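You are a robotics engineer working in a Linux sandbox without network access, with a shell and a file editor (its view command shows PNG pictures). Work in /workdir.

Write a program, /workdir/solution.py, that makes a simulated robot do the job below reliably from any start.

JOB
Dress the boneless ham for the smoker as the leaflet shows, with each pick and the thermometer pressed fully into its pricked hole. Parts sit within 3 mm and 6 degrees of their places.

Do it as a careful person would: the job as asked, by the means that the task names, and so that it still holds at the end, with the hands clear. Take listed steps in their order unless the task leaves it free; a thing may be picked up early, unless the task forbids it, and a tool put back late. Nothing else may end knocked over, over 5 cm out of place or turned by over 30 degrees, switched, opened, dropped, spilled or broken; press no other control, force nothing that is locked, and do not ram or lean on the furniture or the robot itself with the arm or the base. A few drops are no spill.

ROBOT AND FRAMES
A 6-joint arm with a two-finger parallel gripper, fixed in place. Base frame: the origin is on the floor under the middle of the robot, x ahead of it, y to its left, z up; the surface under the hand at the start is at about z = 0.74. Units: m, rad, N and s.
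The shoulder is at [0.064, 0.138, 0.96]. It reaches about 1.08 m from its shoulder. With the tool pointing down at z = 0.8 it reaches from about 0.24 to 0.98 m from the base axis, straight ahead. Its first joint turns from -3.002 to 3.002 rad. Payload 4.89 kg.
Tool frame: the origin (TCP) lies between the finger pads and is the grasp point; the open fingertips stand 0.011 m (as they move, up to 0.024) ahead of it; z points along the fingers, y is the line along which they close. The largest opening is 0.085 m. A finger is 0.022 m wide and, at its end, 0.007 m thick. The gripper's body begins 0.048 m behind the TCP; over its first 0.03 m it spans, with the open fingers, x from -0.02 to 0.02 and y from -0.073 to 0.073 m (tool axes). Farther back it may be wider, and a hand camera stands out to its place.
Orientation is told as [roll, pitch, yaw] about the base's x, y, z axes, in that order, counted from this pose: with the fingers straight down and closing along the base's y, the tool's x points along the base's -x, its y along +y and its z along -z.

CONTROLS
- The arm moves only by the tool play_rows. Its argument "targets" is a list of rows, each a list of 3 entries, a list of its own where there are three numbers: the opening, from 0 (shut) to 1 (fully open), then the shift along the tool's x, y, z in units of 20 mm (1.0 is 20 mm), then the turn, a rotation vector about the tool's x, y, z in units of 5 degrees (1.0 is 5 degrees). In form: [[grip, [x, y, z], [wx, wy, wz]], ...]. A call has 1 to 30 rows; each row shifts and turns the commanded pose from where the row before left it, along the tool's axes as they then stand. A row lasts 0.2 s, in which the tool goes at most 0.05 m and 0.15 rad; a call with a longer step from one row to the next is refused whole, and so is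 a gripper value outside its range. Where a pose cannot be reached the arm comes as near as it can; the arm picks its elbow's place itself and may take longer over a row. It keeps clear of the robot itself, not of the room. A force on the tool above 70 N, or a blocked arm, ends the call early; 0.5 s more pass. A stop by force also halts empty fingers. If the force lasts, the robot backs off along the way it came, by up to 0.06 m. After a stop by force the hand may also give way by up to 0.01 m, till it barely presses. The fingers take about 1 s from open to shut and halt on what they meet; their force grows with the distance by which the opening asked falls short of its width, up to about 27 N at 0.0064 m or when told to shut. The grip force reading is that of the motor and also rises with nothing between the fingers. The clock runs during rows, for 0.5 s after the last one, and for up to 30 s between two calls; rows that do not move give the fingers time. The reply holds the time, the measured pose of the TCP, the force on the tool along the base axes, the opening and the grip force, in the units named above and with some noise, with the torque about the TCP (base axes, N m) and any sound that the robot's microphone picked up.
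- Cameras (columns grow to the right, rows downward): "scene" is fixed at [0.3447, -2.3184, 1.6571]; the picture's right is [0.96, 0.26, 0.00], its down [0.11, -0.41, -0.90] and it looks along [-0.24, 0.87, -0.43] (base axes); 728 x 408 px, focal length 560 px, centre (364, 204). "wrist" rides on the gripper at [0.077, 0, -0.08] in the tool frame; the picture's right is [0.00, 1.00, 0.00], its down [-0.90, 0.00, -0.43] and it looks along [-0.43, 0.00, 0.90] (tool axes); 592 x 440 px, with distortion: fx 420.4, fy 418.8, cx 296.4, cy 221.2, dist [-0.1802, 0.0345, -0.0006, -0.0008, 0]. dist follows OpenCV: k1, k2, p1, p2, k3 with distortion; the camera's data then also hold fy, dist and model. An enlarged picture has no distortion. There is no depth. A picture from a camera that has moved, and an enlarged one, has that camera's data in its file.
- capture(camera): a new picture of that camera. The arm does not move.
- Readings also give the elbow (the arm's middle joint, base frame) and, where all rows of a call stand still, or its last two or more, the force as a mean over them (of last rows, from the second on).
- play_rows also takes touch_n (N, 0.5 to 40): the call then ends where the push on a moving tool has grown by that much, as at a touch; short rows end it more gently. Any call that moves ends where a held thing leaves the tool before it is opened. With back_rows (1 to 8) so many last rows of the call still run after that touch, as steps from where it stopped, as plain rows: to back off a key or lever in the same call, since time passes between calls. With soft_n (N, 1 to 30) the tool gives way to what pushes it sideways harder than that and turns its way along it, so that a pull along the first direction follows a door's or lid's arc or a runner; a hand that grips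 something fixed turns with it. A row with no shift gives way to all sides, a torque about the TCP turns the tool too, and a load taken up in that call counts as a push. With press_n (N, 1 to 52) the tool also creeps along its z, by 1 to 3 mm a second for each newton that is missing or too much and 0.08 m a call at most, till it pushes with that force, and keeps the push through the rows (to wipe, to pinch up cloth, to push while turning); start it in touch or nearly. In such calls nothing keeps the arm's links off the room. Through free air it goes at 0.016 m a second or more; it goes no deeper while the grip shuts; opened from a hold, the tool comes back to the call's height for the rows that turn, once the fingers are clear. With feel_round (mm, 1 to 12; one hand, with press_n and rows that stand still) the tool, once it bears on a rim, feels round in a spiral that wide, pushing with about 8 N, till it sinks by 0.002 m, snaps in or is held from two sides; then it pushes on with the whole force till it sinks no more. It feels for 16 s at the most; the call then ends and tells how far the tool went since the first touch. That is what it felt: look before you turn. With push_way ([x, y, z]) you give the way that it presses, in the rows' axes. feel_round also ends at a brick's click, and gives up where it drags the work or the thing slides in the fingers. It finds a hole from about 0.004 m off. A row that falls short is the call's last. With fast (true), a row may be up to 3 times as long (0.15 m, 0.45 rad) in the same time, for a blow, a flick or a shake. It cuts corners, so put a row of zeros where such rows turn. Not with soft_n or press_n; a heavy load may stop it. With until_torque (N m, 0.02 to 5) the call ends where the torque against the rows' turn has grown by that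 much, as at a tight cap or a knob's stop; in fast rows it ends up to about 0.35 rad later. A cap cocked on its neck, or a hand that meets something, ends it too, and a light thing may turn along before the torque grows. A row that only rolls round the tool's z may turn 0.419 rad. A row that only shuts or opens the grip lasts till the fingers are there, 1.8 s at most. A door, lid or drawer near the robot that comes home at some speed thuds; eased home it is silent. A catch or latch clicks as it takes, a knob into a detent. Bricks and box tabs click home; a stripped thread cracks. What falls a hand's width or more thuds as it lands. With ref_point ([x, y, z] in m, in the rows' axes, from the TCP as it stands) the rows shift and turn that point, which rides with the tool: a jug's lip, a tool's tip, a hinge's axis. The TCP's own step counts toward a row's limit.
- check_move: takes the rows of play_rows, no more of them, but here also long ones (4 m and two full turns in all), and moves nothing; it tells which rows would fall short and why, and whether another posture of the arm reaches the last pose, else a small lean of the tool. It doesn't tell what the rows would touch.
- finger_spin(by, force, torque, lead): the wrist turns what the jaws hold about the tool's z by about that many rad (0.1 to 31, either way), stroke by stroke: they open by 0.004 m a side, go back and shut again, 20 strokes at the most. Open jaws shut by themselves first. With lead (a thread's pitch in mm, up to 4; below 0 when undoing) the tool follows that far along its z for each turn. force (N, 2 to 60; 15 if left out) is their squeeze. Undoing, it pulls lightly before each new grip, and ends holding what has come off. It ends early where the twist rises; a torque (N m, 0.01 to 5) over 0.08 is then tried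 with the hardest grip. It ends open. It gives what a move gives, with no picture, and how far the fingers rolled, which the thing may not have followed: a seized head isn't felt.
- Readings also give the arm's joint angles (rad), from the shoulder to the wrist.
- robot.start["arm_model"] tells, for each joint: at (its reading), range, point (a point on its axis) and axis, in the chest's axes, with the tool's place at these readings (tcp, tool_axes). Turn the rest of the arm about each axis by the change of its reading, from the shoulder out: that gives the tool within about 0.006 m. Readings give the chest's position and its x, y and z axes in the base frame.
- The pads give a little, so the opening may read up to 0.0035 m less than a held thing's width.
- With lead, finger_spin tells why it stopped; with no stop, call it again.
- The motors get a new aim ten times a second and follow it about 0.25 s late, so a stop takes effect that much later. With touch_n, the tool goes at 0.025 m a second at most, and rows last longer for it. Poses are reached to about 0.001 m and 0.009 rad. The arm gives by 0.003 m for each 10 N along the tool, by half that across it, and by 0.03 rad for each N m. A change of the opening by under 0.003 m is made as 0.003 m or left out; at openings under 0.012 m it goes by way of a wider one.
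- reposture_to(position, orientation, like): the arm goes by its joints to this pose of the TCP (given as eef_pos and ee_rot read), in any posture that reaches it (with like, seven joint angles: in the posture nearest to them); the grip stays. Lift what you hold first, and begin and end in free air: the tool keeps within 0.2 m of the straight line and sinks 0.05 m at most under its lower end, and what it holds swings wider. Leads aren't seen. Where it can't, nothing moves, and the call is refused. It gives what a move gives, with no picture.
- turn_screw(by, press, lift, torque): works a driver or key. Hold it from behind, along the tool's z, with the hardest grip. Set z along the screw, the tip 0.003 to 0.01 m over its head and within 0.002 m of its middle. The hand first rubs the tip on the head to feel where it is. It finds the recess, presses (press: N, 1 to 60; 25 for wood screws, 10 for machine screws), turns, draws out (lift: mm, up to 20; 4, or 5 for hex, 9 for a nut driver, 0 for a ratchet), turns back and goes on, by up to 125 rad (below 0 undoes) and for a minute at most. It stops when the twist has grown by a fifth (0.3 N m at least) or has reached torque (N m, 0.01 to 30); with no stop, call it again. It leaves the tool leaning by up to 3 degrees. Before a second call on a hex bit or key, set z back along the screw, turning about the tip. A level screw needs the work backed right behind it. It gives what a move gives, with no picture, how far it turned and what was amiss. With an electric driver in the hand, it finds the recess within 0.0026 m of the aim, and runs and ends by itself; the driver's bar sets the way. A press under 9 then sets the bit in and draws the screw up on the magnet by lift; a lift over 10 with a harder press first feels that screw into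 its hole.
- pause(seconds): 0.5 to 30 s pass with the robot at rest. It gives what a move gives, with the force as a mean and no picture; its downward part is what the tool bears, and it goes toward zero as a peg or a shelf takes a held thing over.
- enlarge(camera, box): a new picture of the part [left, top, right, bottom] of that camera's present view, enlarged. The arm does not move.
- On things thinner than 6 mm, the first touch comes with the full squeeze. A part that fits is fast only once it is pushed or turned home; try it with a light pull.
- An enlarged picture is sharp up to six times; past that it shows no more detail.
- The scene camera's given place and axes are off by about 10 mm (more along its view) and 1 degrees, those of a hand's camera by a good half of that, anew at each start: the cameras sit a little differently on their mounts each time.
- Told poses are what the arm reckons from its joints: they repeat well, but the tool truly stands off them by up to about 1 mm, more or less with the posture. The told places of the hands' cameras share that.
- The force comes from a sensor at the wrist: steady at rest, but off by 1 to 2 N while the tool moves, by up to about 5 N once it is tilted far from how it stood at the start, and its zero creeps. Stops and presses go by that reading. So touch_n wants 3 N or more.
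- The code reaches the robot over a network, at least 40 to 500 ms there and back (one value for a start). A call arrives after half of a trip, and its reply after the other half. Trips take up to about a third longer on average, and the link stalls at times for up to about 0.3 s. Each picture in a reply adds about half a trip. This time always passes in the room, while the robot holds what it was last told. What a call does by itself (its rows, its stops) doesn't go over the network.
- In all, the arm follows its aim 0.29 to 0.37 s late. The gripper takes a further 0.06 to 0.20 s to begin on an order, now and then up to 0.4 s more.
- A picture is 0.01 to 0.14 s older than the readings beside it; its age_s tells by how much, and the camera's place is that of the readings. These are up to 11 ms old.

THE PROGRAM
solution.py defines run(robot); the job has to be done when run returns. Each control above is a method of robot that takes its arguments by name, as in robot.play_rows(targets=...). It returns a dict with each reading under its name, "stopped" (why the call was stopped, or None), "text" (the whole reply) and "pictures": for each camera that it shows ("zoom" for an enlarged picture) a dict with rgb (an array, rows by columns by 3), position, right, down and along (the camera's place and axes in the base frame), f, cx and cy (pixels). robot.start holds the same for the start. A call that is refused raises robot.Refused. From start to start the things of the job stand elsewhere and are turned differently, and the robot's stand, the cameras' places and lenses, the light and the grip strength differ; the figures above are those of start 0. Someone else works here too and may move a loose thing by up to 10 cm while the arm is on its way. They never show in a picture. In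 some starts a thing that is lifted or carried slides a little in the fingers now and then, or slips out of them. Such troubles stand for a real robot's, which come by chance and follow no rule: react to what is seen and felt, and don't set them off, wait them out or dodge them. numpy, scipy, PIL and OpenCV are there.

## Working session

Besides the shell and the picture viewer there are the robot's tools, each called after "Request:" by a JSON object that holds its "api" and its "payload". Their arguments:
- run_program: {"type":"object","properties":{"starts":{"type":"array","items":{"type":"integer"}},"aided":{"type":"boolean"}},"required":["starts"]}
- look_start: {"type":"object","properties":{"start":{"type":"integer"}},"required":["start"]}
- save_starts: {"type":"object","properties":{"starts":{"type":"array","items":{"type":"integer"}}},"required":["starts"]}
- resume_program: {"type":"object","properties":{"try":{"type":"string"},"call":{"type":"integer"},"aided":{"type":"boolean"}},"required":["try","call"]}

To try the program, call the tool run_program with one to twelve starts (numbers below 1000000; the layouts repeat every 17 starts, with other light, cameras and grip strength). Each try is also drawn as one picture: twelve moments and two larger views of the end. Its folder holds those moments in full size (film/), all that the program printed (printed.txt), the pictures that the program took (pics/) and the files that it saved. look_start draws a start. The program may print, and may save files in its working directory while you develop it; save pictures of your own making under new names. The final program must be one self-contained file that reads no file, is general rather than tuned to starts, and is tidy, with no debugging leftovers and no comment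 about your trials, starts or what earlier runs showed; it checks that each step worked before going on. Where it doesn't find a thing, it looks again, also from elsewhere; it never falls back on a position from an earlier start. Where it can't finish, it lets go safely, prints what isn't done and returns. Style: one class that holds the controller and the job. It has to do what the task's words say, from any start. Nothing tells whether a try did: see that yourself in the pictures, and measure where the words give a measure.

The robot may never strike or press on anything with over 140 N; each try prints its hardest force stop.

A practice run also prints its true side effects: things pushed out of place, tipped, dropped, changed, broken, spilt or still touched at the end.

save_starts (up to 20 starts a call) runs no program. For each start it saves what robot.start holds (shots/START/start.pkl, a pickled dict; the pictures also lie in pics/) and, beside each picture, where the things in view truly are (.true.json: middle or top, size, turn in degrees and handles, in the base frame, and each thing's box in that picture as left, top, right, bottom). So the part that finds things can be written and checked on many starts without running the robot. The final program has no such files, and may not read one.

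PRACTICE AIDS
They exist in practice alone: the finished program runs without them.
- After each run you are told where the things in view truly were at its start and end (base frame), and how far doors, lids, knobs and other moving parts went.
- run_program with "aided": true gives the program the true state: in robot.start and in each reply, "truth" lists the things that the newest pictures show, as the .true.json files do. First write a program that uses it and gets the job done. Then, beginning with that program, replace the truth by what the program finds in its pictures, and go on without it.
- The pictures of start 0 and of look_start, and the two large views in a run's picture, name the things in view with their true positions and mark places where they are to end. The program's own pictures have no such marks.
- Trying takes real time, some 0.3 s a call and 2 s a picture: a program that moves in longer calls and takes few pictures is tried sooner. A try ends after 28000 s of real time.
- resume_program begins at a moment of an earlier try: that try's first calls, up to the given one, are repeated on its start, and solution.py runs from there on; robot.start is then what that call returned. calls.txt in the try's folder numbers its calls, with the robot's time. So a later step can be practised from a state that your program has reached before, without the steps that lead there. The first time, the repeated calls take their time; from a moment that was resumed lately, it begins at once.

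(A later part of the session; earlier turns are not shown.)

```bash
cd /workdir && cat src/50_job*
```

```text
    # ---------------------------------------------------------------- handling the parts

    def holding(self):
        return self.opening > self.asked + 0.8 * MM and self.squeeze > 1.5

    def close_jaws(self, kind, width):
        """Closes step by step, till the jaws hold the soft part without crushing it."""
        for short in np.array([0, 5, 8.3] if kind == "ring" else [0, 3.3, 6.6]) * MM:
            self.set_grip(width - short)
            if self.holding() and self.squeeze > 2.5:
                return

    def take(self, part, grip, views):
        """Picks a part up, after a last look that it still lies as it did."""
        self.asked = grip.opening
        self.travel(grip.at + HOVER * grip.back, grip.axes)
        view = self.picture()
        alone = self.seen_near(view, part, 2 * MM * np.array(across(unit(part.at - view.at))),
                               2 * DEG * np.array(across(part.axis)))
        in_sight = self.visible(view, part_outline(part, view.at)[0]).mean() > 0.5
        if in_sight and (alone.match < 0.2 or np.linalg.norm(alone.at - part.at) > 2.5 * MM):
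            raise Trouble(f"the {part.kind} has moved")
        at = grip.at + (self.fit_edges([*views, view], part, 1.5 * MM).at - part.at) * [1, 1, 0]
        if not self.feel(at, grip.axes) and np.linalg.norm(self.at - at) > 2.5 * MM:
            self.lift(grip.back)
            raise Trouble(f"the fingers met something on the way to the {part.kind}")
        reached = self.at
        self.close_jaws(part.kind, grip.width)
        if not self.holding() or abs(self.opening - grip.width) > 6 * MM:
            self.set_grip(grip.opening)
            self.lift(grip.back)
            raise Trouble(f"the jaws missed the {part.kind}")
        self.loose = [other for other in self.loose if other is not part]
        self.held = moved(part, (at - reached - grip.at) @ grip.axes, grip.axes.T)
        self.held.at[1] = -grip.station * self.held.axis[1]
        self.lift(grip.back)
        self.check_held()

    def check_held(self):
        if not self.holding():
            kind, self.held = self.held.kind, None
            raise Trouble(f"the {kind} slipped out of the fingers")

    def let_go(self):
        part = moved(self.held, self.at, self.axes)
        self.set_grip(self.release_opening())
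        self.held = None
        self.lift()
        return part

    def lay_down(self):
        at, axes = self.plan_lay_down()
        self.travel(at + 40 * MM * UP, axes)
        self.check_held()
        self.feel(at, axes, force=4.0)
        self.loose.append(self.let_go())

    def sweep(self, part, plan):
        """Pushes a part that can't be gripped into the open."""
        self.asked = 0.0
        self.travel(plan.start + HOVER * UP, plan.axes)
        self.set_grip(0)
        if self.feel(plan.start, force=5.0):
            self.feel(plan.end, step=4 * MM)
            part.at = plan.pushed.at + (self.at - plan.end) * [1, 1, 0]
            self.feel(self.aim + 3 * MM * unit(plan.start - plan.end))
        self.lift()

    def pivot(self):
        """Turns the held pick in the jaws, till it points nearly along the fingers."""
        at, axes = self.plan_pivot()
        self.travel(at[0] + 20 * MM * UP, axes[0])
        self.check_held()
        way_in = self.line(at[0], axes[0], 4 * MM)
        self.play([*way_in[0][:-1], *at], [*way_in[1][:-1], *axes], touch_n=12.0)
        swing = Rotation.from_matrix(axes[0].T @ self.axes).as_rotvec()[1]
        self.held.axis = turn(-swing * EY) @ self.held.axis
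        self.lift(height=40 * MM)
        self.check_held()
        if self.held.axis[2] < np.cos(50 * DEG):
            raise Trouble("the hand met something while it turned the pick")

    def bring_over(self, centre, height, give):
        """Holds the part upright this high over a centre, measures it there, and gives the pose for the centre."""
        for _ in range(4):
            at, axes = self.plan_placing(centre)
            self.travel(at + height * UP, axes)
            self.check_held()
            seen, match = self.see_held(give)
            if match < 0.22:
                height += 15 * MM
                continue
            head = at + axes @ self.held.at
            change, self.held = np.linalg.norm(part_tip(seen) - part_tip(self.held)), seen
            if change < 3 * MM:
                axes = shortest_turn(axes @ self.held.axis, -UP) @ axes
                return head - axes @ self.held.at, axes
        raise Trouble(f"the {self.held.kind} can't be made out in the hand")

    def go_exactly(self, at, axes):
        """Goes to a pose, and counts the next move from where the tool has truly come to rest."""
        self.move(at, axes, step=8 * MM)
        self.aim = self.at

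    def set_ring(self, hole):
        at, axes = self.bring_over(self.holes[hole] + SEAT["ring"] * UP, 35 * MM, FINGERS)
        self.go_exactly(at + 4 * MM * UP, axes)
        self.feel(at, force=4.0, step=MM)
        return self.let_go()

    def stick_in(self, hole):
        """Sets the held pick or thermometer part way into its hole, and lets it sink."""
        depth, give = (18 if self.held.kind in PICKS else 25) * MM, FINGERS
        for along in np.array([0, 2.5, -2.5, 0, 4.5, -4.5, 6.5, -6.5]) * MM:
            centre = self.holes[hole] + (part_length(self.held) - depth) * UP
            at, axes = self.bring_over(centre, depth + 20 * MM, give)
            at, give = at + along * unit((axes @ (part_tip(self.held) - LENS)) * [1, 1, 0]), self.held.axis
            mouth = np.r_[at[:2], (self.holes[hole] - axes @ part_tip(self.held))[2]]
            self.go_exactly(mouth + 4 * MM * UP, axes)
            if self.feel(mouth - 6 * MM * UP, force=3.5, step=MM):
                self.feel(at, force=5.0, step=2 * MM)
            if self.at[2] < mouth[2] - 9 * MM:
                seen, match = self.see_held(give)
                if match > 0.2 and np.linalg.norm(part_tip(seen) - part_tip(self.held)) < 7 * MM:
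                    return self.let_go()
            self.lift(height=mouth[2] + 20 * MM - self.aim[2])
        raise Trouble(f"the {self.held.kind} did not find its hole")

    def press_home(self, part, hole):
        """Presses a standing pick or thermometer down with the closed fingertips, till it sits."""
        seated = Record(kind=part.kind, at=self.holes[hole] + SEAT[part.kind] * UP, axis=-UP)
        top = seated.at + (finger_reach(0) + CROWN[part.kind]) * UP
        axes = hand_axes(np.arange(0, 360, 10) * DEG)
        at = np.tile(top, (len(axes), 1))
        self.loose = [other for other in self.loose if other is not part]
        cost = (np.maximum(10 - self.clearance(at, axes, 0.0) / MM, 0)
                + np.abs(self.roll_of(at, axes) - self.roll_of(self.aim, self.aim_axes)))
        axes = axes[np.where(self.reachable(at, axes), cost, np.inf).argmin()]
        self.loose.append(part)
        proud = max(part.at[2] - seated.at[2], 0)
        self.asked = 0.0
        self.travel(top + (proud + 15 * MM) * UP, axes)
        self.set_grip(0)
        self.go_exactly(top + (proud + 4 * MM) * UP, axes)
        snaps = self.snaps
        for force in (17.0, 27.0):
            pressed = not self.feel(top - 14 * MM * UP, force=force, step=1.2 * MM)
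            if self.snaps > snaps or not pressed:
                break
        short = self.at[2] - top[2]
        self.lift(height=proud + 40 * MM)
        if not pressed or abs(short) > 2.5 * MM:
            raise Trouble(f"the {part.kind} did not go home")
        self.loose.pop()
        self.home[part.kind, hole] = seated

    # ---------------------------------------------------------------- the job

    def hole_reached(self, part, holes):
        """The hole that a ring lies neatly round, or that a pick or the thermometer stands in."""
        for hole in holes:
            off = part.at - self.holes[hole] - SEAT[part.kind] * UP
            if part.kind == "ring":
                if np.linalg.norm(off[:2]) < 1.8 * MM and abs(off[2]) < 4 * MM and part.axis[2] < -0.995:
                    return hole
            elif self.hole_under(part) == hole and off[2] > -6 * MM:
                return hole
        return None

    def choose_part(self, kind):
        """The loose part of this kind that is easiest to pick up; any that lies on the ham goes first."""
        parts = [part for part in self.loose if part.kind == kind]
        on_ham = [part for part in self.loose if part.at[2] > self.ham.at[2] and np.linalg.norm(part.at - self.ham.at) < 0.14]
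        if on_ham:
            return on_ham[0]
        if not parts:
            raise Trouble(f"no loose {kind} is to be seen")
        best, most = parts[self.rng.integers(len(parts))], np.inf
        for part in parts:
            grip = self.plan_grip(part, most)
            if grip:
                best, most = part, grip.cost - 0.3
        return best

    def advance(self, kind, holes):
        """Brings one part of this kind to one of these holes, or at least nearer to that."""
        part, views = self.examine(self.choose_part(kind))
        if part.kind != kind or self.hole_reached(part, holes) is None:
            plan, blocker = self.plan_access(part)
            if blocker:
                part, views = self.examine(blocker)
                plan, blocker = self.plan_access(part)
            if plan.use == SWEEP:
                return self.sweep(part, plan)
            if blocker:
                raise Trouble(f"the {part.kind} is hemmed in")
            self.take(part, plan, views)
            if part.kind != kind or plan.use == LAY_DOWN:
                return self.lay_down()
            if plan.use == PIVOT:
                self.pivot()
            part = self.set_ring(holes[0]) if kind == "ring" else self.stick_in(holes[0])
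            part = self.find_released(part, holes[0])
        hole = self.hole_reached(part, holes)
        if hole is None:
            raise Trouble(f"the {kind} did not stay at its hole")
        if kind == "ring":
            self.loose = [other for other in self.loose if other is not part]
            self.home[kind, hole] = part
        else:
            self.press_home(part, hole)
        self.setbacks = 0

    def recover(self):
        """Frees the hand and looks the work place over anew."""
        self.settle()
        if self.reachable(self.aim + 30 * MM * UP, self.aim_axes):
            self.lift(height=30 * MM)
        if self.held and self.holding():
            return self.lay_down()
        self.held = None
        self.asked = WIDEST
        self.survey()

    def missing(self, kind, holes):
        return [hole for hole in holes if (kind, hole) not in self.home]

    def do_steps(self):
        """Works through the leaflet in its order, checking the ham after each step."""
        trouble = None
        while self.tries < 60 and self.setbacks < 8:
            try:
                if trouble:
                    self.recover()
                    trouble = None
                kind, holes = next((step for step in STEPS if self.missing(*step)), STEPS[-1])
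                self.tries += 1
                if self.missing(kind, holes):
                    self.advance(kind, self.missing(kind, holes))
                if not self.missing(kind, holes):
                    self.inspect()
                    if not any(self.missing(*step) for step in STEPS):
                        return
            except Trouble as new:
                trouble = new
                self.setbacks += 1
                print(f"Trying again: {new}.")
        raise Trouble("too many tries have failed")

    def withdraw(self):
        """Lays down what is still held and takes the hand clear of the work."""
        try:
            if self.held:
                self.lay_down()
            self.move(np.r_[self.aim[:2], max(self.aim[2], TABLE_HEIGHT + 0.27)])
        except (Trouble, self.robot.Refused) as trouble:
            print(f"The hand could not withdraw: {trouble}.")
        self.set_grip(WIDEST)

    def dress(self):
        try:
            self.find_work_place()
            self.do_steps()
            print("The ham is dressed.")
        except (Trouble, self.robot.Refused) as trouble:
            left = ", ".join(f"{len(self.missing(*step))} x {step[0]}" for step in STEPS if self.missing(*step))
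            print(f"Not done ({trouble}). Still to be placed: {left}.")
        self.withdraw()


def run(robot):
    HamDresser(robot).dress()
```

```bash
cd /workdir && cat src/00_head.py
```

```text
"""Dress the ham as the leaflet shows: four pineapple rings round the diagonal holes, a cherry
pick through each, four kumquat picks in the outer holes, then the thermometer in the middle.

Everything is found with the hand camera, which is first calibrated on the ham's pricked holes.
Lengths are in metres, angles in radians.
"""
import itertools
from types import SimpleNamespace as Record

import cv2
import numpy as np
from scipy.optimize import least_squares
from scipy.spatial import ConvexHull
from scipy.spatial.transform import Rotation

MM = 0.001
DEG = np.pi / 180
EX, EY, UP = np.eye(3)

# The hand: its axes when pointing down, the line of its fingers, its largest opening and its camera's nominal mount.
TOOL_DOWN = np.diag([-1.0, 1.0, -1.0])
FINGERS = np.array([0.0, 0.0, 1.0])
WIDEST = 85 * MM
LENS = np.array([77, 0, -80]) * MM
LENS_AXES = Rotation.from_euler("YZ", [-25.5, 90], degrees=True).as_matrix()
TABLE_HEIGHT = 0.74

# The ham's holes about the middle of its top, and the leaflet's steps with the holes they use.
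HAM_HOLES = np.array([[0, 0, 0], [41.5, 41.5, 0], [-41.5, 41.5, 0], [41.5, -41.5, 0],
                      [-41.5, -41.5, 0], [0, 76, 0], [83, 0, 0], [-83, 0, 0], [0, -76, 0]]) * MM
HAM_TOP = 102 * MM
STEPS = [("ring", (1, 2, 3, 4)), ("cherry", (1, 2, 3, 4)), ("kumquat", (5, 6, 7, 8)),
         ("thermometer", (0,))]

# The carving board with its two racks and its block (x, y and z spans, z from the table).
BOARD_BOXES = np.array([[[-380, 380], [-150, 150], [-30, 12]], [[179, 211], [-109, 109], [-30, 52]],
                        [[244, 276], [-109, 109], [-30, 52]], [[317, 353], [-18, 18], [-30, 66]]]) * MM
RACK_HOLES = np.array([[x, y, 52] for x in (195, 260) for y in (-90, -30, 30, 90)]
                      + [[335, 0, 66]]) * MM

# Where the arm keeps out, about the board: the window's wall with its sill, the back wall and its shelf.
WALLS = np.array([[[-1500, -610], [-2000, 2000], [-300, 1500]], [[-2000, 2000], [490, 1500], [-300, 1500]],
                  [[-2000, 2000], [280, 1500], [690, 1500]]]) * MM

# The leaflet on its stand: width, length and slope.
LEAFLET = (0.42, 0.32, 55 * DEG)

# Parts as solids round an axis that runs from the head (fruit, dial) to the point:
# (form, from, to, radius, bore).
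SHAPES = {kind: [(form, *(MM * np.array(size))) for form, *size in pieces] for kind, pieces in {
    "ring": [("rod", -5.8, 5.8, 34.5, 14.5)],
    "cherry": [("ball", -11, 11, 11, 0), ("rod", -25.3, -12, 6, 0), ("spike", 10, 46, 1.7, 0)],
    "kumquat": [("ball", -14.7, 14.7, 11, 0), ("rod", -29.3, -16, 6, 0), ("spike", 14, 50, 1.7, 0)],
    "thermometer": [("rod", -5.5, 6, 21, 0), ("rod", 6, 50, 5, 0), ("spike", 50, 100, 1.7, 0)],
}.items()}
POINT = 6 * MM

# How far from the head's centre a part's lowest point lies when it is home, and its hole's mouth.
SEAT = {"ring": 6 * MM, "cherry": 10 * MM, "kumquat": 14 * MM, "thermometer": 50 * MM}
CROWN = {"cherry": 26 * MM, "kumquat": 30 * MM, "thermometer": 6 * MM}
KNOB_REST = {"cherry": 20 * MM, "kumquat": 24 * MM}
PICKS = ("cherry", "kumquat")

# Where parts can be gripped: (name, place on the axis, width, skews of the jaws, reluctance).
HEAD_SKEWS, END_SKEWS = (0, -10, 10, -22, 22, -35, 35), (-90, 90, -86, 86, -82, 82, -78, 78)
GRIPS = {"ring": [("head", 0, 69.5, (0,), 0)],
         "cherry": [("head", 0, 22, HEAD_SKEWS, 0), ("knob", -20, 12, (0,), 2), ("ends", 10, 71, END_SKEWS, 2)],
         "kumquat": [("head", 0, 22, HEAD_SKEWS, 0), ("knob", -24, 12, (0,), 2), ("ends", 10, 79, END_SKEWS, 2)],
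         "thermometer": [("head", 0, 42, (0,), 0), ("stem", 24, 10, (0,), 1), ("stem", 36, 10, (0,), 2)]}

# What can be done with a part: set it in, turn it in the jaws first, lay it down elsewhere, or only push it.
PLACE, PIVOT, LAY_DOWN, SWEEP = range(4)

# The gap that counts as free air, the gap that counts as a touch, and the way in to a grip.
FAR, TOUCH, HOVER = 30 * MM, 1 * MM, 65 * MM


def unit(v):
    return v / np.maximum(np.linalg.norm(v, axis=-1, keepdims=True), 1e-12)


def turn(vector):
    return Rotation.from_rotvec(vector).as_matrix()


def angle_between(a, b):
    return float(np.arccos(np.clip(a @ b, -1, 1)))


def shortest_turn(a, b):
    return turn(unit(np.cross(a, b)) * angle_between(a, b))


def heading(yaw, dip=0.0):
    """Unit vectors with this bearing that point this far below the level."""
    yaw, dip = np.broadcast_arrays(yaw, dip)
    return np.stack([np.cos(yaw) * np.cos(dip), np.sin(yaw) * np.cos(dip), -np.sin(dip)], -1)


def bearing(v):
    return np.arctan2(v[..., 1], v[..., 0])


def across(axis):
    """Two unit vectors square to the axis and to each other; the first is level if it can be."""
    first = unit(np.cross(axis, UP if abs(axis[2]) < 0.99 else EX))
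    return first, np.cross(axis, first)


def hand_axes(yaw, pitch=0.0):
    return turn(np.multiply.outer(yaw, UP)) @ turn(np.multiply.outer(pitch, EY)) @ TOOL_DOWN


def ramp(values, low, high):
    return np.clip((values - low) / (high - low), 0, 1)


def box_corners(spans):
    return np.array(list(itertools.product(*spans)), float)


def hull_planes(points):
    return np.unique(ConvexHull(points).equations.round(7), axis=0).astype(np.float32)


def convex_solid(points):
    return Record(planes=hull_planes(points), low=points.min(0), high=points.max(0))


def gap_to(planes, points):
    """How far points are outside a convex solid, at least (below zero: inside)."""
    return (points @ planes[:, :3].T + planes[:, 3]).max(-1)


def ray_entry(planes, origin, rays):
    """Where rays enter a convex solid, in multiples of their length; infinite where they miss."""
    rate = rays @ planes[:, :3].T
    rate[np.abs(rate) < 1e-9] = 1e-9
    meet = -(planes[:, :3] @ origin + planes[:, 3]).astype(np.float32) / rate
    near = np.where(rate < 0, meet, -np.inf).max(-1)
    far = np.where(rate > 0, meet, np.inf).min(-1)
    return np.where((near < far) & (near > 0), near, np.inf)


def finger_reach(opening):
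    """How far the fingertips stand ahead of the TCP; they swing on links of 57.5 mm."""
    return np.sqrt((57.5 * MM) ** 2 - (opening / 2 - 5.7 * MM) ** 2) - 33 * MM


def hand_blocks(opening):
    """The hand as eight-cornered blocks in tool axes: pads first, then fingers, links and body."""
    half, tip = opening / 2 / MM, finger_reach(opening) / MM
    knuckle = (61 + 0.1 * half, -66 - 0.55 * half)

    def prism(depth, quad):
        return np.array([[x, y, z] for x in (-depth, depth) for y, z in quad])

    one_side = [prism(11, [(half, tip - 38), (half, tip), (half + 6.8, tip - 38), (half + 6.8, tip)]),
                prism(10, [(half + 6, tip - 38), (half + 6, tip - 6), (half + 12.7, tip - 38),
                           (half + 12, tip - 6)]),
                prism(13.5, [(half + 1, tip - 50), (half + 1, tip - 37), (half + 31, tip - 55),
                             (half + 27, tip - 43)]),
                prism(17, [(7, -80), (half + 1, tip - 48), knuckle, (half + 31, tip - 53)])]
    blocks = [block * [1, side, 1] for block in one_side for side in (1, -1)]
    blocks += [prism(20, [(-43, -105), (-22, -49), (43, -105), (22, -49)]),
               box_corners([(-36, 36), (-36, 36), (-190, -103)]),
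               box_corners([(-54, -31), (-14, 14), (-121, -83)]),
               np.array([[x, y, z] for y in (-14, 14)
                         for x, z in [(37, -118), (86, -80), (37, -126), (100, -108)]]),
               np.array([[x, y, z] for y in (-14, 14)
                         for x, z in [(63, -92), (86, -80), (74, -116), (100, -104)]])]
    return [block * MM for block in blocks]


def block_skin(corners, spacing):
    """Points spread over the faces of an eight-cornered block."""
    cube = corners.reshape(2, 2, 2, 3)
    counts = [int(np.linalg.norm(np.diff(cube, axis=k), axis=-1).max() / spacing) + 2 for k in range(3)]
    grid = box_corners([np.linspace(0, 1, n) for n in counts])
    grid = grid[((grid == 0) | (grid == 1)).any(1)]
    share = np.stack([1 - grid, grid], -1)
    return np.einsum("ni,nj,nk,ijkd->nd", share[:, 0], share[:, 1], share[:, 2], cube)


def part_length(part):
    """From the centre of a part's head to its far end."""
    return SHAPES[part.kind][-1][2]


def part_tip(part):
    return part.at + part_length(part) * part.axis


def moved(part, at, axes):
    return Record(kind=part.kind, at=at + axes @ part.at, axis=axes @ part.axis)


def part_gap(part, points):
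    """About how far points are outside a part (below zero: inside)."""
    offset = points - part.at
    along = offset @ part.axis
    out = np.sqrt(np.maximum((offset ** 2).sum(-1) - along ** 2, 0))
    gaps = []
    for form, low, high, radius, bore in SHAPES[part.kind]:
        middle, half = (low + high) / 2, (high - low) / 2
        if form == "ball":
            gaps.append((np.hypot((along - middle) / half, out / radius) - 1) * radius)
        else:
            if form == "spike":
                radius = radius * np.minimum((high - along) / POINT, 1)
            side = np.maximum(out - radius, bore - out) if bore else out - radius
            gaps.append(np.maximum(side, np.abs(along - middle) - half))
    return np.min(gaps, 0)


def part_skin(part, spacing=3 * MM):
    """Points spread over a part's surface."""
    first, second = across(part.axis)
    points = []
    for form, low, high, radius, bore in SHAPES[part.kind]:
        for share in np.linspace(-1, 1, int((high - low) / spacing) + 2):
            r = radius * np.sqrt(1 - share ** 2) if form == "ball" else radius
            radii = np.arange(r, bore, -2 * spacing) if abs(share) == 1 and r else [r]
            for r in radii:
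                angle = np.linspace(0, 2 * np.pi, int(2 * np.pi * r / spacing) + 1, endpoint=False)[:, None]
                points.append(part.axis * ((low + high) + share * (high - low)) / 2
                              + r * (np.cos(angle) * first + np.sin(angle) * second))
    return part.at + np.vstack(points)


def part_outline(part, eye):
    """Points on the edges that a part shows to this eye, and their normals."""
    axis = part.axis
    first, second = across(axis)
    toward = eye - part.at - axis * ((eye - part.at) @ axis)
    found = []
    for form, low, high, radius, bore in SHAPES[part.kind]:
        if form == "ball":
            stretch = radius * np.eye(3) + ((high - low) / 2 - radius) * np.outer(axis, axis)
            seen_from = np.linalg.solve(stretch, eye - part.at)
            far = np.linalg.norm(seen_from)
            one, two = across(seen_from / far)
            angle = np.linspace(0, 2 * np.pi, 48, endpoint=False)[:, None]
            limb = seen_from / far ** 2 + np.sqrt(1 - far ** -2) * (np.cos(angle) * one + np.sin(angle) * two)
            found.append((limb @ stretch, (np.cos(angle) * two - np.sin(angle) * one) @ stretch))
            continue
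        lean = radius / max(np.linalg.norm(toward), 1e-9)
        for side in (1, -1) if lean < 1 else ():
            out = lean * unit(toward) + side * np.sqrt(1 - lean ** 2) * np.cross(axis, unit(toward))
            along = np.arange(low + MM, high - (POINT if form == "spike" else MM), 1.6 * MM)[:, None]
            found.append((along * axis + radius * out, np.tile(axis, (len(along), 1))))
            if form == "spike":
                share = np.linspace(0.3, 0.85, 6)[:, None]
                found.append((high * axis + share * (radius * out - POINT * axis),
                              np.tile(POINT * axis - radius * out, (len(share), 1))))
        if form == "rod":
            for along, r in itertools.product((low, high), (radius, bore) if bore else (radius,)):
                angle = np.linspace(0, 2 * np.pi, int(12 + r / (0.6 * MM)), endpoint=False)[:, None]
                found.append((along * axis + r * (np.cos(angle) * first + np.sin(angle) * second),
                              np.cos(angle) * second - np.sin(angle) * first))
    offsets, tangents = (np.vstack(x) for x in zip(*found))
    points = part.at + offsets
    rays = unit(eye - points)
    steps = np.r_[0.7, 1.5, 2.5, 4:30:2, 30:112:4][:, None, None] * MM
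    shown = part_gap(part, points + steps * rays).min(0) > -0.15 * MM
    return points[shown], unit(np.cross(tangents, rays))[shown]


def overlaps(part, kind, centre):
    """Whether a head of this kind at this centre would be the same thing as the part, or inside it."""
    if part.kind == kind:
        return np.linalg.norm(part.at - centre) < {"ring": 10, "thermometer": 40}.get(kind, 15) * MM
    return kind != "ring" and part_gap(part, centre) < 2 * MM


def gaps_to(things, points):
    """The least gap, up to FAR, between each row of points and these solids or parts."""
    flat = points.reshape(-1, 3)
    gaps = np.full(len(flat), FAR, np.float32)
    least, most = flat.min(0) - FAR, flat.max(0) + FAR
    for thing in things:
        solid = hasattr(thing, "planes")
        ends = [thing.low, thing.high] if solid else [thing.at, part_tip(thing)]
        rim = 0 if solid else 35 * MM
        low, high = np.min(ends, 0) - rim, np.max(ends, 0) + rim
        if (low < most).all() and (high > least).all():
            near = np.flatnonzero(flat[:, 2] < high[2] + FAR)
            near = near[((flat[near] > low - FAR) & (flat[near] < high + FAR)).all(1)]
            gaps[near] = np.minimum(gaps[near], gap_to(thing.planes, flat[near]) if solid
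                                    else part_gap(thing, flat[near]))
    return gaps.reshape(points.shape[:-1]).min(-1)


def crowding(fixed, loose, own):
    """The cost of the hand's gaps to fixed things, to other parts and to the part that it is after."""
    cost = np.maximum(4 - fixed / MM, 0) ** 2 / 5 + np.clip(4 - loose / MM, 0, 3) ** 2 / 2 + 8 * (loose < TOUCH)
    return np.where((fixed > TOUCH) & (own > TOUCH), cost, np.inf)


def carried(at, axes, points):
    """Points given in tool axes, for each of many poses of the tool."""
    return (at[:, None] + points @ axes.transpose(0, 2, 1)).astype(np.float32)


def climb(score, start, spread, rng, count=600, rounds=6):
    """Random search from a start, narrowing round the best tries; gives the best and its score."""
    middle, spread = np.array(start, float), np.array(spread, float)
    for _ in range(rounds):
        tries = middle + spread * rng.standard_normal((count, len(middle)))
        tries[0] = middle
        scores = score(tries)
        order = np.argsort(-scores)[:count // 25]
        middle, spread = tries[order[0]], np.maximum(tries[order].std(0), 0.35 * spread)
    return middle, float(scores[order[0]])


def spaced(scored, least, apart):
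    """The (place, score) pairs over a least score, best first, without those close to a better one."""
    kept = []
    for at, score in sorted(scored, key=lambda pair: -pair[1]):
        if score > least and all(np.linalg.norm(at - other) > apart for other, _ in kept):
            kept.append((at, score))
    return kept


class Trouble(Exception):
    """A step did not go as planned."""


class HamDresser:
    """The controller and the job."""
```

```bash
cd /workdir && cat src/10_move.py; cat dev.py sm.py
```

```text
    def __init__(self, robot):
        self.robot = robot
        self.rng = np.random.default_rng(0)
        self.snaps = 0
        self.read(robot.start)
        self.learn_arm(robot.start)
        self.aim, self.aim_axes, self.asked = self.at, self.axes, WIDEST
        self.mount, self.told_shift, self.lens_axes = np.zeros(6), np.zeros(3), np.eye(3)
        self.wood = None
        self.hands = {}
        self.solids = {}
        self.loose = []
        self.home = {}
        self.held = None
        self.tries = self.setbacks = self.surveys = 0

    # ---------------------------------------------------------------- the arm and the hand

    def read(self, reply):
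        self.at = np.array(reply["eef_pos"], float)
        self.axes = Rotation.from_euler("xyz", reply["ee_rot"]).as_matrix() @ TOOL_DOWN
        self.force = np.array(reply["ft_force"], float)
        self.opening = reply["grip_width"]
        self.squeeze = reply["finger_force"]
        self.stopped = reply["stopped"]
        self.snaps += "snap" in reply["text"]

    def learn_arm(self, start):
        """Takes the arm's link lengths and joint ranges from its model."""
        model = start["arm_model"]
        point, axis = np.array(model["point"]), np.array(model["axis"])
        upper, fore = np.linalg.norm(np.cross(point[[3, 4]] - point[[1, 3]], axis[1]), axis=1)
        self.arm = Record(pivot=np.array(start["chest position"]) + point[0] @ np.array(start["chest axes"]),
                          offset=(point[5] - point[0]) @ axis[1], upper=upper, fore=fore,
                          wrist=abs((point[6] - point[5]) @ axis[5]), tool=(model["tcp"] - point[5]) @ axis[6],
                          most_roll=model["range"][6][1], most_bend=model["range"][3][1])

    def posture(self, at, way):
        """Where the arm's joints stand with the TCP at this place and the fingers pointing this way."""
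        arm = self.arm
        wrist = at - arm.tool * way
        flat = wrist - arm.pivot
        radius = np.hypot(flat[..., 0], flat[..., 1])
        pan = np.arctan2(flat[..., 1], flat[..., 0]) - np.arcsin(np.minimum(arm.offset / radius, 1))
        ahead, side = heading(pan), heading(pan + np.pi / 2)
        link = unit(np.cross(way, side))
        knuckle = wrist - arm.wrist * link
        out, high = ((knuckle - arm.pivot) * ahead).sum(-1), (knuckle - arm.pivot)[..., 2]
        span = np.hypot(out, high)
        bend = np.arccos(np.clip((span ** 2 - arm.upper ** 2 - arm.fore ** 2) / (2 * arm.upper * arm.fore), -1, 1))
        lift = np.arctan2(high, out) + np.arctan2(arm.fore * np.sin(bend), arm.upper + arm.fore * np.cos(bend))
        elbow, cuff = arm.pivot + arm.upper * heading(pan, -lift), knuckle - arm.offset * side
        return Record(joints=np.stack([wrist, knuckle, (knuckle + cuff) / 2, cuff, (3 * cuff + elbow) / 4], -2), link=link,
                      reachable=(radius > arm.offset + 0.08) & (out > 0.05) & (bend > 0.4)
                      & (bend < arm.most_bend - 0.15))

    def roll_of(self, at, axes):
        """The angle of the arm's last joint at these poses."""
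        link = self.posture(at, axes[..., 2]).link
        return np.arctan2((link * axes[..., 1]).sum(-1), -(link * axes[..., 0]).sum(-1))

    def reachable(self, at, axes):
        """Which poses the arm can take, with its wrist clear of the fixed things."""
        posture = self.posture(at, axes[..., 2])
        good = posture.reachable & (np.abs(self.roll_of(at, axes)) < self.arm.most_roll - 0.08)
        for solid in self.solids.values():
            good &= gap_to(solid.planes, posture.joints).min(-1) > 75 * MM
        return good

    def hand_model(self, opening):
        """The hand's blocks as planes, and points on them, sparse and dense."""
        key = round(opening / MM)
        if key not in self.hands:
            blocks = hand_blocks(key * MM)
            spacings = np.array([3] * 4 + [6] * 2 + [8] * 3 + [14, 9, 9, 9]) * MM
            sparse, dense = (np.vstack([block_skin(block, scale * spacing) for block, spacing in zip(blocks, spacings)])
                             for scale in (4, 1))
            self.hands[key] = Record(planes=[hull_planes(block) for block in blocks], sparse=sparse, dense=dense)
        return self.hands[key]

    def obstacles(self, loose=True):
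        return [*self.solids.values(), *self.home.values(), *(self.loose if loose else [])]

    def clearance(self, at, axes, opening=None):
        """The least gap at each pose between anything known and the hand, as it is or empty at this opening."""
        skin = self.hand_model(max(self.opening, self.asked) if opening is None else opening).dense
        if self.held and opening is None:
            skin = np.vstack([skin, part_skin(self.held)])
        return gaps_to(self.obstacles(), carried(at, axes, skin))

    def play(self, places, axes, **options):
        """Takes the tool through these poses, one a row; tells whether it got to the end."""
        for first in range(0, len(places), 30):
            rows = []
            for at, now in zip(places[first:first + 30], axes[first:first + 30]):
                spin = Rotation.from_matrix(self.aim_axes.T @ now).as_rotvec()
                rows.append([float(self.asked / WIDEST), ((at - self.aim) @ self.aim_axes / (20 * MM)).tolist(),
                             (spin / (5 * DEG)).tolist()])
                self.aim, self.aim_axes = at, now
            self.read(self.robot.play_rows(targets=rows, **options))
            if self.stopped or np.linalg.norm(self.at - self.aim) > 3 * MM + 0.4 * MM * np.linalg.norm(self.force):
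                self.aim, self.aim_axes = self.at, self.axes
                return False
        return True

    def settle(self):
        """Comes to rest in free air, and counts further moves from where the tool then is."""
        self.read(self.robot.pause(seconds=0.5))
        self.aim, self.aim_axes = self.at, self.axes

    def line(self, at, axes=None, step=20 * MM):
        """Poses on a straight line from the present aim."""
        spin = np.zeros(3) if axes is None else Rotation.from_matrix(self.aim_axes.T @ axes).as_rotvec()
        count = int(max(np.linalg.norm(at - self.aim) / step, np.linalg.norm(spin) / 0.1)) + 1
        shares = np.arange(1, count + 1)[:, None] / count
        return self.aim + shares * (at - self.aim), self.aim_axes @ turn(shares * spin)

    def move(self, at, axes=None, step=20 * MM):
        """A straight move that is not meant to meet anything."""
        self.move_along(*self.line(at, axes, step))

    def feel(self, at, axes=None, force=6.0, step=5 * MM):
        """A slow straight move that ends at a touch; tells whether it met nothing."""
        return self.play(*self.line(at, axes, step), touch_n=force)

    def lift(self, way=UP, height=HOVER):
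        """Draws the hand straight back, slowly at first."""
        rises = np.r_[2, 5, 9, 15, 24:height / MM - 5:12, height / MM][:, None] * MM
        self.move_along(self.aim + rises * way, np.tile(self.aim_axes, (len(rises), 1, 1)))

    def move_along(self, places, axes):
        """Follows these poses and comes to rest; where it is stopped, it backs off the way it came."""
        way = [(self.aim, self.aim_axes), *zip(places, axes)]
        if self.play([*places, places[-1], places[-1]], [*axes, axes[-1], axes[-1]]):
            return
        stopped = self.stopped
        if stopped:
            got_to = np.argmin([np.linalg.norm(at - self.at) + 0.1 * np.linalg.norm(now - self.axes) for at, now in way])
            self.play(*self.line(*way[max(got_to - 3, 0)]))
        if stopped or np.linalg.norm(self.at - places[-1]) > 15 * MM:
            raise Trouble(stopped or "the arm fell short")

        self.asked = float(np.clip(opening, 0, WIDEST))
        for _ in range(3):
            if self.play([self.aim] * 2, [self.aim_axes] * 2):
                return

    def swing(self, start, end):
        """Poses on an arc round the arm's foot, with the last joint turning within its range."""
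        flat = np.array([start[0], end[0]]) - self.arm.pivot
        ends = np.c_[np.hypot(flat[:, 0], flat[:, 1]), np.arctan2(flat[:, 1], flat[:, 0]), flat[:, 2],
                     [self.roll_of(*start), self.roll_of(*end)], [start[1][:, 2], end[1][:, 2]]]

        def poses(shares):
            values = ends[0] + shares[:, None] * (ends[1] - ends[0])
            at = self.arm.pivot + values[:, :1] * heading(values[:, 1]) + values[:, 2:3] * UP
            way = unit(values[:, 4:])
            link = self.posture(at, way).link
            x = -np.cos(values[:, 3:4]) * link - np.sin(values[:, 3:4]) * np.cross(way, link)
            return at, np.stack([x, np.cross(way, x), way], -1)

        fine = np.linspace(0, 1, 60)
        at, axes = poses(fine)
        spins = Rotation.from_matrix(axes[:-1].transpose(0, 2, 1) @ axes[1:]).magnitude()
        rows = np.r_[0, np.cumsum(np.maximum(np.linalg.norm(np.diff(at, axis=0), axis=1) / 0.045, spins / 0.135) + 1e-6)]
        return poses(np.interp(np.linspace(0, rows[-1], int(rows[-1]) + 2)[1:], rows, fine))

    def ease(self, at):
        """The level direction in which the arm gets to this place more easily."""
        outward = (at - self.arm.pivot) * [1, 1, 0]
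        return unit(outward) * np.sign(0.55 - np.linalg.norm(outward))

    def route(self, at, axes, rise, pull):
        """Poses that lead up, round and down to a pose, drawn into easier reach; with no rise, directly there."""
        stops = [(self.aim, self.aim_axes), (at, axes)]
        if rise is not None:
            top = max(self.aim[2], at[2]) + rise
            stops[1:1] = [(np.r_[place[:2], top] + pull * self.ease(place), now) for place, now in stops]
        legs = []
        for start, end in zip(stops, stops[1:]):
            if np.linalg.norm(end[0] - start[0]) > MM or end[1] is not start[1]:
                legs += [self.swing(start, end), (end[0][None], end[1][None])]
        return [np.concatenate(x) for x in zip(*legs or [(at[None], axes[None])])]

    def travel(self, at, axes):
        """Goes to a pose in free air, on as high a way as it takes to stay clear."""
        wanted = self.clearance(np.array([self.aim, at]), np.array([self.aim_axes, axes])).min() - 2 * MM
        ways = [(rise, pull) for pull in (0, 0.08, 0.18) for rise in (0, 0.03, 0.06, 0.1, 0.15, 0.2)]
        routes = []
        for way in [(None, 0)] * bool(wanted > 25 * MM) + ways:
            places, turns = self.route(at, axes, *way)
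            strained = np.flatnonzero(~self.reachable(places, turns))
            if len(strained) and (strained[-1] > 2 or self.reachable(self.aim, self.aim_axes)):
                continue
            between = (places + np.vstack([self.aim, places[:-1]])) / 2
            gap = min(self.clearance(places, turns).min(), self.clearance(between, turns).min())
            if gap >= min(wanted, 5 * MM):
                routes.append((gap, places, turns))
            if gap >= wanted:
                break
        if not routes:
            raise Trouble("there is no clear way for the arm")
        self.move_along(*max(routes, key=lambda route: route[0])[1:])


import pickle, time, traceback, copy, os
np.set_printoptions(precision=1, suppress=True, linewidth=200)
LOG, PICS, STATES = [], [], {}
OFF = {'ring': 0, 'cherry': .01, 'kumquat': .01, 'thermometer': .047}
class Proxy:
    n = 0; truth = []; t = 0
    def __init__(s, robot): s.r = robot; s.start = robot.start; s.Refused = robot.Refused
    def __getattr__(s, name):
        def call(**k):
            o = getattr(s.r, name)(**k); Proxy.n += 1; Proxy.t = o.get('time_s', Proxy.t)
            if name == 'capture': Proxy.truth = o.get('truth') or []
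            if o['stopped'] and 'tool changed' not in o['stopped']: print('  stop:', o['stopped'][:90], 'F', np.array(o['ft_force']))
            for l in o['text'].split('\n'):
                if 'heard' in l: print('  !!', l[:60])
            return o
        return call
def print(*a): LOG.append(f'{Proxy.n} ' + ' '.join(str(x) for x in a))
def terr(p):
    c = p.at + p.axis * OFF[p.kind]; T = [t for t in Proxy.truth if p.kind in t['name']]
    if not T: return ''
    t = min(T, key=lambda t: np.linalg.norm(t['centre'] - c))
    return f"err {(c - t['centre']) * 1000} dtilt {angle_between(p.axis, -UP) / DEG - t['tilt']:.0f} tilt {t['tilt']}"
class Dev(HamDresser):
    tag = ''
    def state(s): return copy.deepcopy({k: v for k, v in vars(s).items() if k not in ('robot', 'hands', 'rng')})
    def make_view(s, pic):
        PICS.append(dict(n=Proxy.n, pic={k: v for k, v in pic.items() if k != 'rgb'}, p=s.at.copy(), R=s.axes.copy(), w=s.opening, truth=Proxy.truth))
        return HamDresser.make_view(s, pic)
    def find_work_place(s):
        HamDresser.find_work_place(s); print('found', [p.kind[:2] + f'{p.merit:.1f}' for p in s.loose], 'table', round(s.table * 1000, 1))
    def find_board(s, v):
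        q = HamDresser.find_board(s, v); print('board q', round(q, 2)); return q
    def survey(s):
        HamDresser.survey(s); print('survey', [p.kind[:2] + f'{p.merit:.1f}' for p in s.loose])
    def advance(s, kind, holes):
        STATES[Proxy.n] = s.state(); print('== advance', kind, holes, f't={Proxy.t:.0f}'); return HamDresser.advance(s, kind, holes)
    def examine(s, part):
        STATES[Proxy.n] = s.state()
        p, v = HamDresser.examine(s, part); print('examine', p.kind, f'm{p.match:.2f} M{p.merit:.2f}', terr(p), 'moved', (p.at - part.at) * 1000); return p, v
    def take(s, part, g, views):
        a = part.axis @ g.axes
        print('take', part.kind, f'cost {g.cost:.1f}', 'DPL'[g.use], f'w {g.width*1000:.0f} open {g.opening*1000:.0f} lean {np.arctan2(a[0],a[2])/DEG:.0f} ay {a[1]:.2f} tilt {angle_between(g.axes[:,2],-UP)/DEG:.0f}', 'blocked' if g.blockers else '')
        HamDresser.take(s, part, g, views); print(f'  last look {s.last:.2f} held w {s.opening*1000:.1f} asked {s.asked*1000:.1f} f {s.squeeze:.1f}')
    def set_grip(s, w):
        HamDresser.set_grip(s, w)
        if s.tag == 'close': s.steps += f' {w*1000:.1f}>{s.opening*1000:.1f}:{s.squeeze:.1f}'
    def close_jaws(s, k, w):
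        s.tag = 'close'; s.steps = ''; HamDresser.close_jaws(s, k, w); s.tag = ''; print('  grips', s.steps)
    def sweep(s, part, q): STATES[Proxy.n] = s.state(); print('sweep', part.kind, (q.end - q.start) * 1000, len(q.blockers)); HamDresser.sweep(s, part, q)
    def see_held(s, give):
        STATES[Proxy.n] = s.state()
        b = s.held; h, q = HamDresser.see_held(s, give)
        print(f'measure m {q:.2f} lean {np.arctan2(h.axis[0],h.axis[2])/DEG:.0f}', 'dat', (h.at - b.at) * 1000, 'dtip', (part_tip(h) - part_tip(b)) * 1000, terr(moved(h, s.aim, s.aim_axes))); return h, q
    def seen_near(s, *a):
        p = HamDresser.seen_near(s, *a); s.last = p.match; return p
    fits = None
    def refit(s, v, g, *a):
        p = HamDresser.refit(s, v, g, *a)
        if s.fits is not None: s.fits.append(f'{p.kind[0]}{p.match:.2f}{(p.at - g.at) * 1000}')
        return p
    skip = (); troubles = 0
    def choose_part(s, kind): return HamDresser.choose_part(s, kind)
    def recover(s):
        s.troubles += 1
        if s.troubles > MAXT: raise Abort()
        HamDresser.recover(s)
    def do_steps(s):
        mine = [st for st in STEPS if st[0] not in s.skip]; rest = [st for st in STEPS if st[0] in s.skip]
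        STEPS[:] = mine + rest; s.n_mine = len(mine); HamDresser.do_steps(s)
    def inspect(s):
        STATES[Proxy.n] = s.state()
        n = len(s.home); s.fits = []; HamDresser.inspect(s); print('inspect', n, '->', len(s.home), ' '.join(s.fits)); s.fits = None
        if s.skip and not any(s.missing(*st) for st in STEPS[:s.n_mine]): raise Abort()
    def find_released(s, part, hole):
        STATES[Proxy.n] = s.state()
        p = HamDresser.find_released(s, part, hole); print('released', f'm{s.last:.2f}', 'off', (p.at - s.holes[hole] - SEAT[p.kind] * UP) * 1000, 'letgo', (part.at - s.holes[hole] - SEAT[p.kind] * UP) * 1000, terr(p)); return p
    def go_exactly(s, at, axes):
        HamDresser.go_exactly(s, at, axes)
    def pivot(s): print('pivot'); HamDresser.pivot(s)
    def lay_down(s): print('lay down'); HamDresser.lay_down(s)
    def press_home(s, part, hole):
        print('press', f'proud {(part.at[2]-s.holes[hole][2]-SEAT[part.kind])*1000:.1f}'); HamDresser.press_home(s, part, hole)
    def feel(s, at, axes=None, force=6.0, step=5 * MM):
        r = HamDresser.feel(s, at, axes, force, step)
        print('  feel', force, r, (s.at - at) * 1000, 'F', s.force)
        return r
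MAXT = 10
ONLY = {}
class Abort(BaseException): pass
def run(robot):
    s = Dev(Proxy(robot)); t0 = time.time()
    for k, v in ONLY.items():
        if np.linalg.norm(np.array(k) - s.at) < 0.002: Dev.skip = v
    try: s.dress()
    except BaseException: print(traceback.format_exc()[-900:])
    finally:
        print('end', f't={Proxy.t:.0f} real {time.time()-t0:.0f} cpu {time.process_time():.0f}')
        pickle.dump(dict(pics=PICS, states=STATES), open('log.pkl', 'wb')); open('log.txt', 'w').write('\n'.join(LOG) + '\n')
"""python sm.py RUN [starts]: one line per advance, plus the anomalies"""
import sys,glob,re,numpy as np
def vec(l,key):
    m=re.search(key+r' \[([^\]]*)\]',l); return np.array(m.group(1).split(),float) if m else None
for d in sorted(glob.glob(f'runs/{sys.argv[1]}_start*'),key=lambda d:int(d.split('start')[1])):
    if len(sys.argv)>2 and d.split('start')[1] not in sys.argv[2:]: continue
    try: Ls=open(d+'/log.txt').read().split('\n')
    except OSError: print(d,'no log'); continue
    out=[];cur=''
    for l in Ls:
        w=l.split()
        if len(w)<2: continue
        if w[1]=='==': cur+=f' {w[0]}{w[3][0]}'
        elif w[1]=='take': cur+=w[5]+('' if w[7] in('22','70','42') else 'w'+w[7])+('b' if 'blocked' in l else '')+(w[2][0] if w[2][0]!=cur.split()[-1].strip('0123456789')[0] else '')
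        elif w[1]=='sweep': cur+='S'
        elif w[1]=='measure':
            cur+='m'; e=vec(l,'err')
            if float(w[3])<0.28 or e is not None and np.linalg.norm(e)>2.5: out.append(l)
        elif w[1]=='examine':
            e=vec(l,'err')
            if e is not None and np.linalg.norm(e)>2.5 or np.linalg.norm(vec(l,'moved'))>25: out.append(l)
        elif w[1]=='feel':
            if w[2]=='3.5' and w[3]=='False': cur+='x'
            if w[2]=='27.0': cur+='!'
        elif w[1]=='released':
            o=vec(l,'off')
            if cur.split()[-1].strip('0123456789')[0]=='r' and np.linalg.norm(o[:2])>1.5: out.append(l)
        elif w[1]=='inspect':
            if w[2]!=w[4]: out.append(l[:600])
        elif w[1]=='found':
            if l.count("'")!=26: out.append(l)
        elif w[1] in('Trying','Not','stop:','The') or 'Error' in l or 'Abort' in w[-1] or 'MOCK' in l or '!!' in l and 'snap' not in l: out.append(l[:150])
        elif w[1]=='end': end=l
    print(d[5:],end,'|',cur); print('\n'.join('     '+o[:200] for o in out if 'is dressed' not in o)) if len(out)>1 or not out or 'dressed' not in out[0] else None
```

```bash
cd /workdir && sed -n '1,400p' runs/018_start6/log.txt | awk '$1>=280' | cut -c1-220 | head -60; sed -n '300,312p' runs/018_start6/calls.txt | cut -c1-400
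```

```text
280   feel 5.0 True [-0.1 -0.3 -0.2] F [ 0.7  1.3 -0.6]
281 measure m 0.33 lean 43 dat [-0.  0.  0.] dtip [ 8.7 -0.1 -6.3] err [ 0.2 -0.8 -0.4] dtilt 10 tilt 3
284 measure m 0.42 lean 32 dat [-0.  0. -0.] dtip [ 2.  -0.  -1.2] err [-0.9  0.5 -0.3] dtilt -1 tilt 4
286   feel 3.5 False [0.2 0.4 5. ] F [ 0.7  0.9 -0.7]
289 measure m 0.46 lean 33 dat [-0.1  0.  -0.2] dtip [ 0.4  0.8 -0.5] err [-0.3  0.1  0.2] dtilt 0 tilt 1
291   feel 3.5 True [ 0.1 -0.4 -0.5] F [ 0.4  1.5 -0.6]
292   feel 5.0 True [ 0.6 -0.   0.3] F [ 0.5  1.3 -0.7]
293 measure m 0.32 lean 35 dat [0. 0. 0.] dtip [ 1.2  0.1 -0.8] err [-0.5  0.2 -0.1] dtilt 1 tilt 1
296 released m0.43 off [0.  0.4 1.7] letgo [ 0.6 -0.1 18.3] err [ 0.2 -0.6  1.1] dtilt 3 tilt 0
296 press proud 1.7
300   !! heard: snap
300   feel 17.0 False [ 0.5  0.1 13.2] F [0.7 0.4 1.3]
305 inspect 8 -> 8 r0.61[-0.1  0.2 -0.2] r0.62[ 0.4 -0.  -0.3] r0.65[ 0.2 -0.   0. ] r0.65[ 0.7  0.  -0.3] c0.59[-0.1  0.4 -1.6] c0.57[-0.2  0.2 -0.9] c0.63[-0.3 -0.  -0.3] c0.60[-0.2 -0.2 -1.2]
305 == advance kumquat [5, 6, 7, 8] t=712
306 Trying again: the arm fell short.
308 Trying again: the arm fell short.
310 Trying again: the arm fell short.
312 Trying again: the arm fell short.
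314 Trying again: the arm fell short.
316 Trying again: the arm fell short.
318 Trying again: the arm fell short.
320 Trying again: the arm fell short.
320 Not done (too many tries have failed). Still to be placed: 4 x kumquat, 1 x thermometer.
322 end t=739 real 1277 cpu 121
300 703.7 s play_rows
301 706.3 s play_rows
302 709.2 s play_rows
303 709.4 s capture
304 712.4 s play_rows
305 712.5 s capture
306 719.6 s play_rows
307 720.8 s pause
308 722.1 s play_rows
309 723.3 s pause
310 724.7 s play_rows
311 725.8 s pause
312 727.2 s play_rows
```

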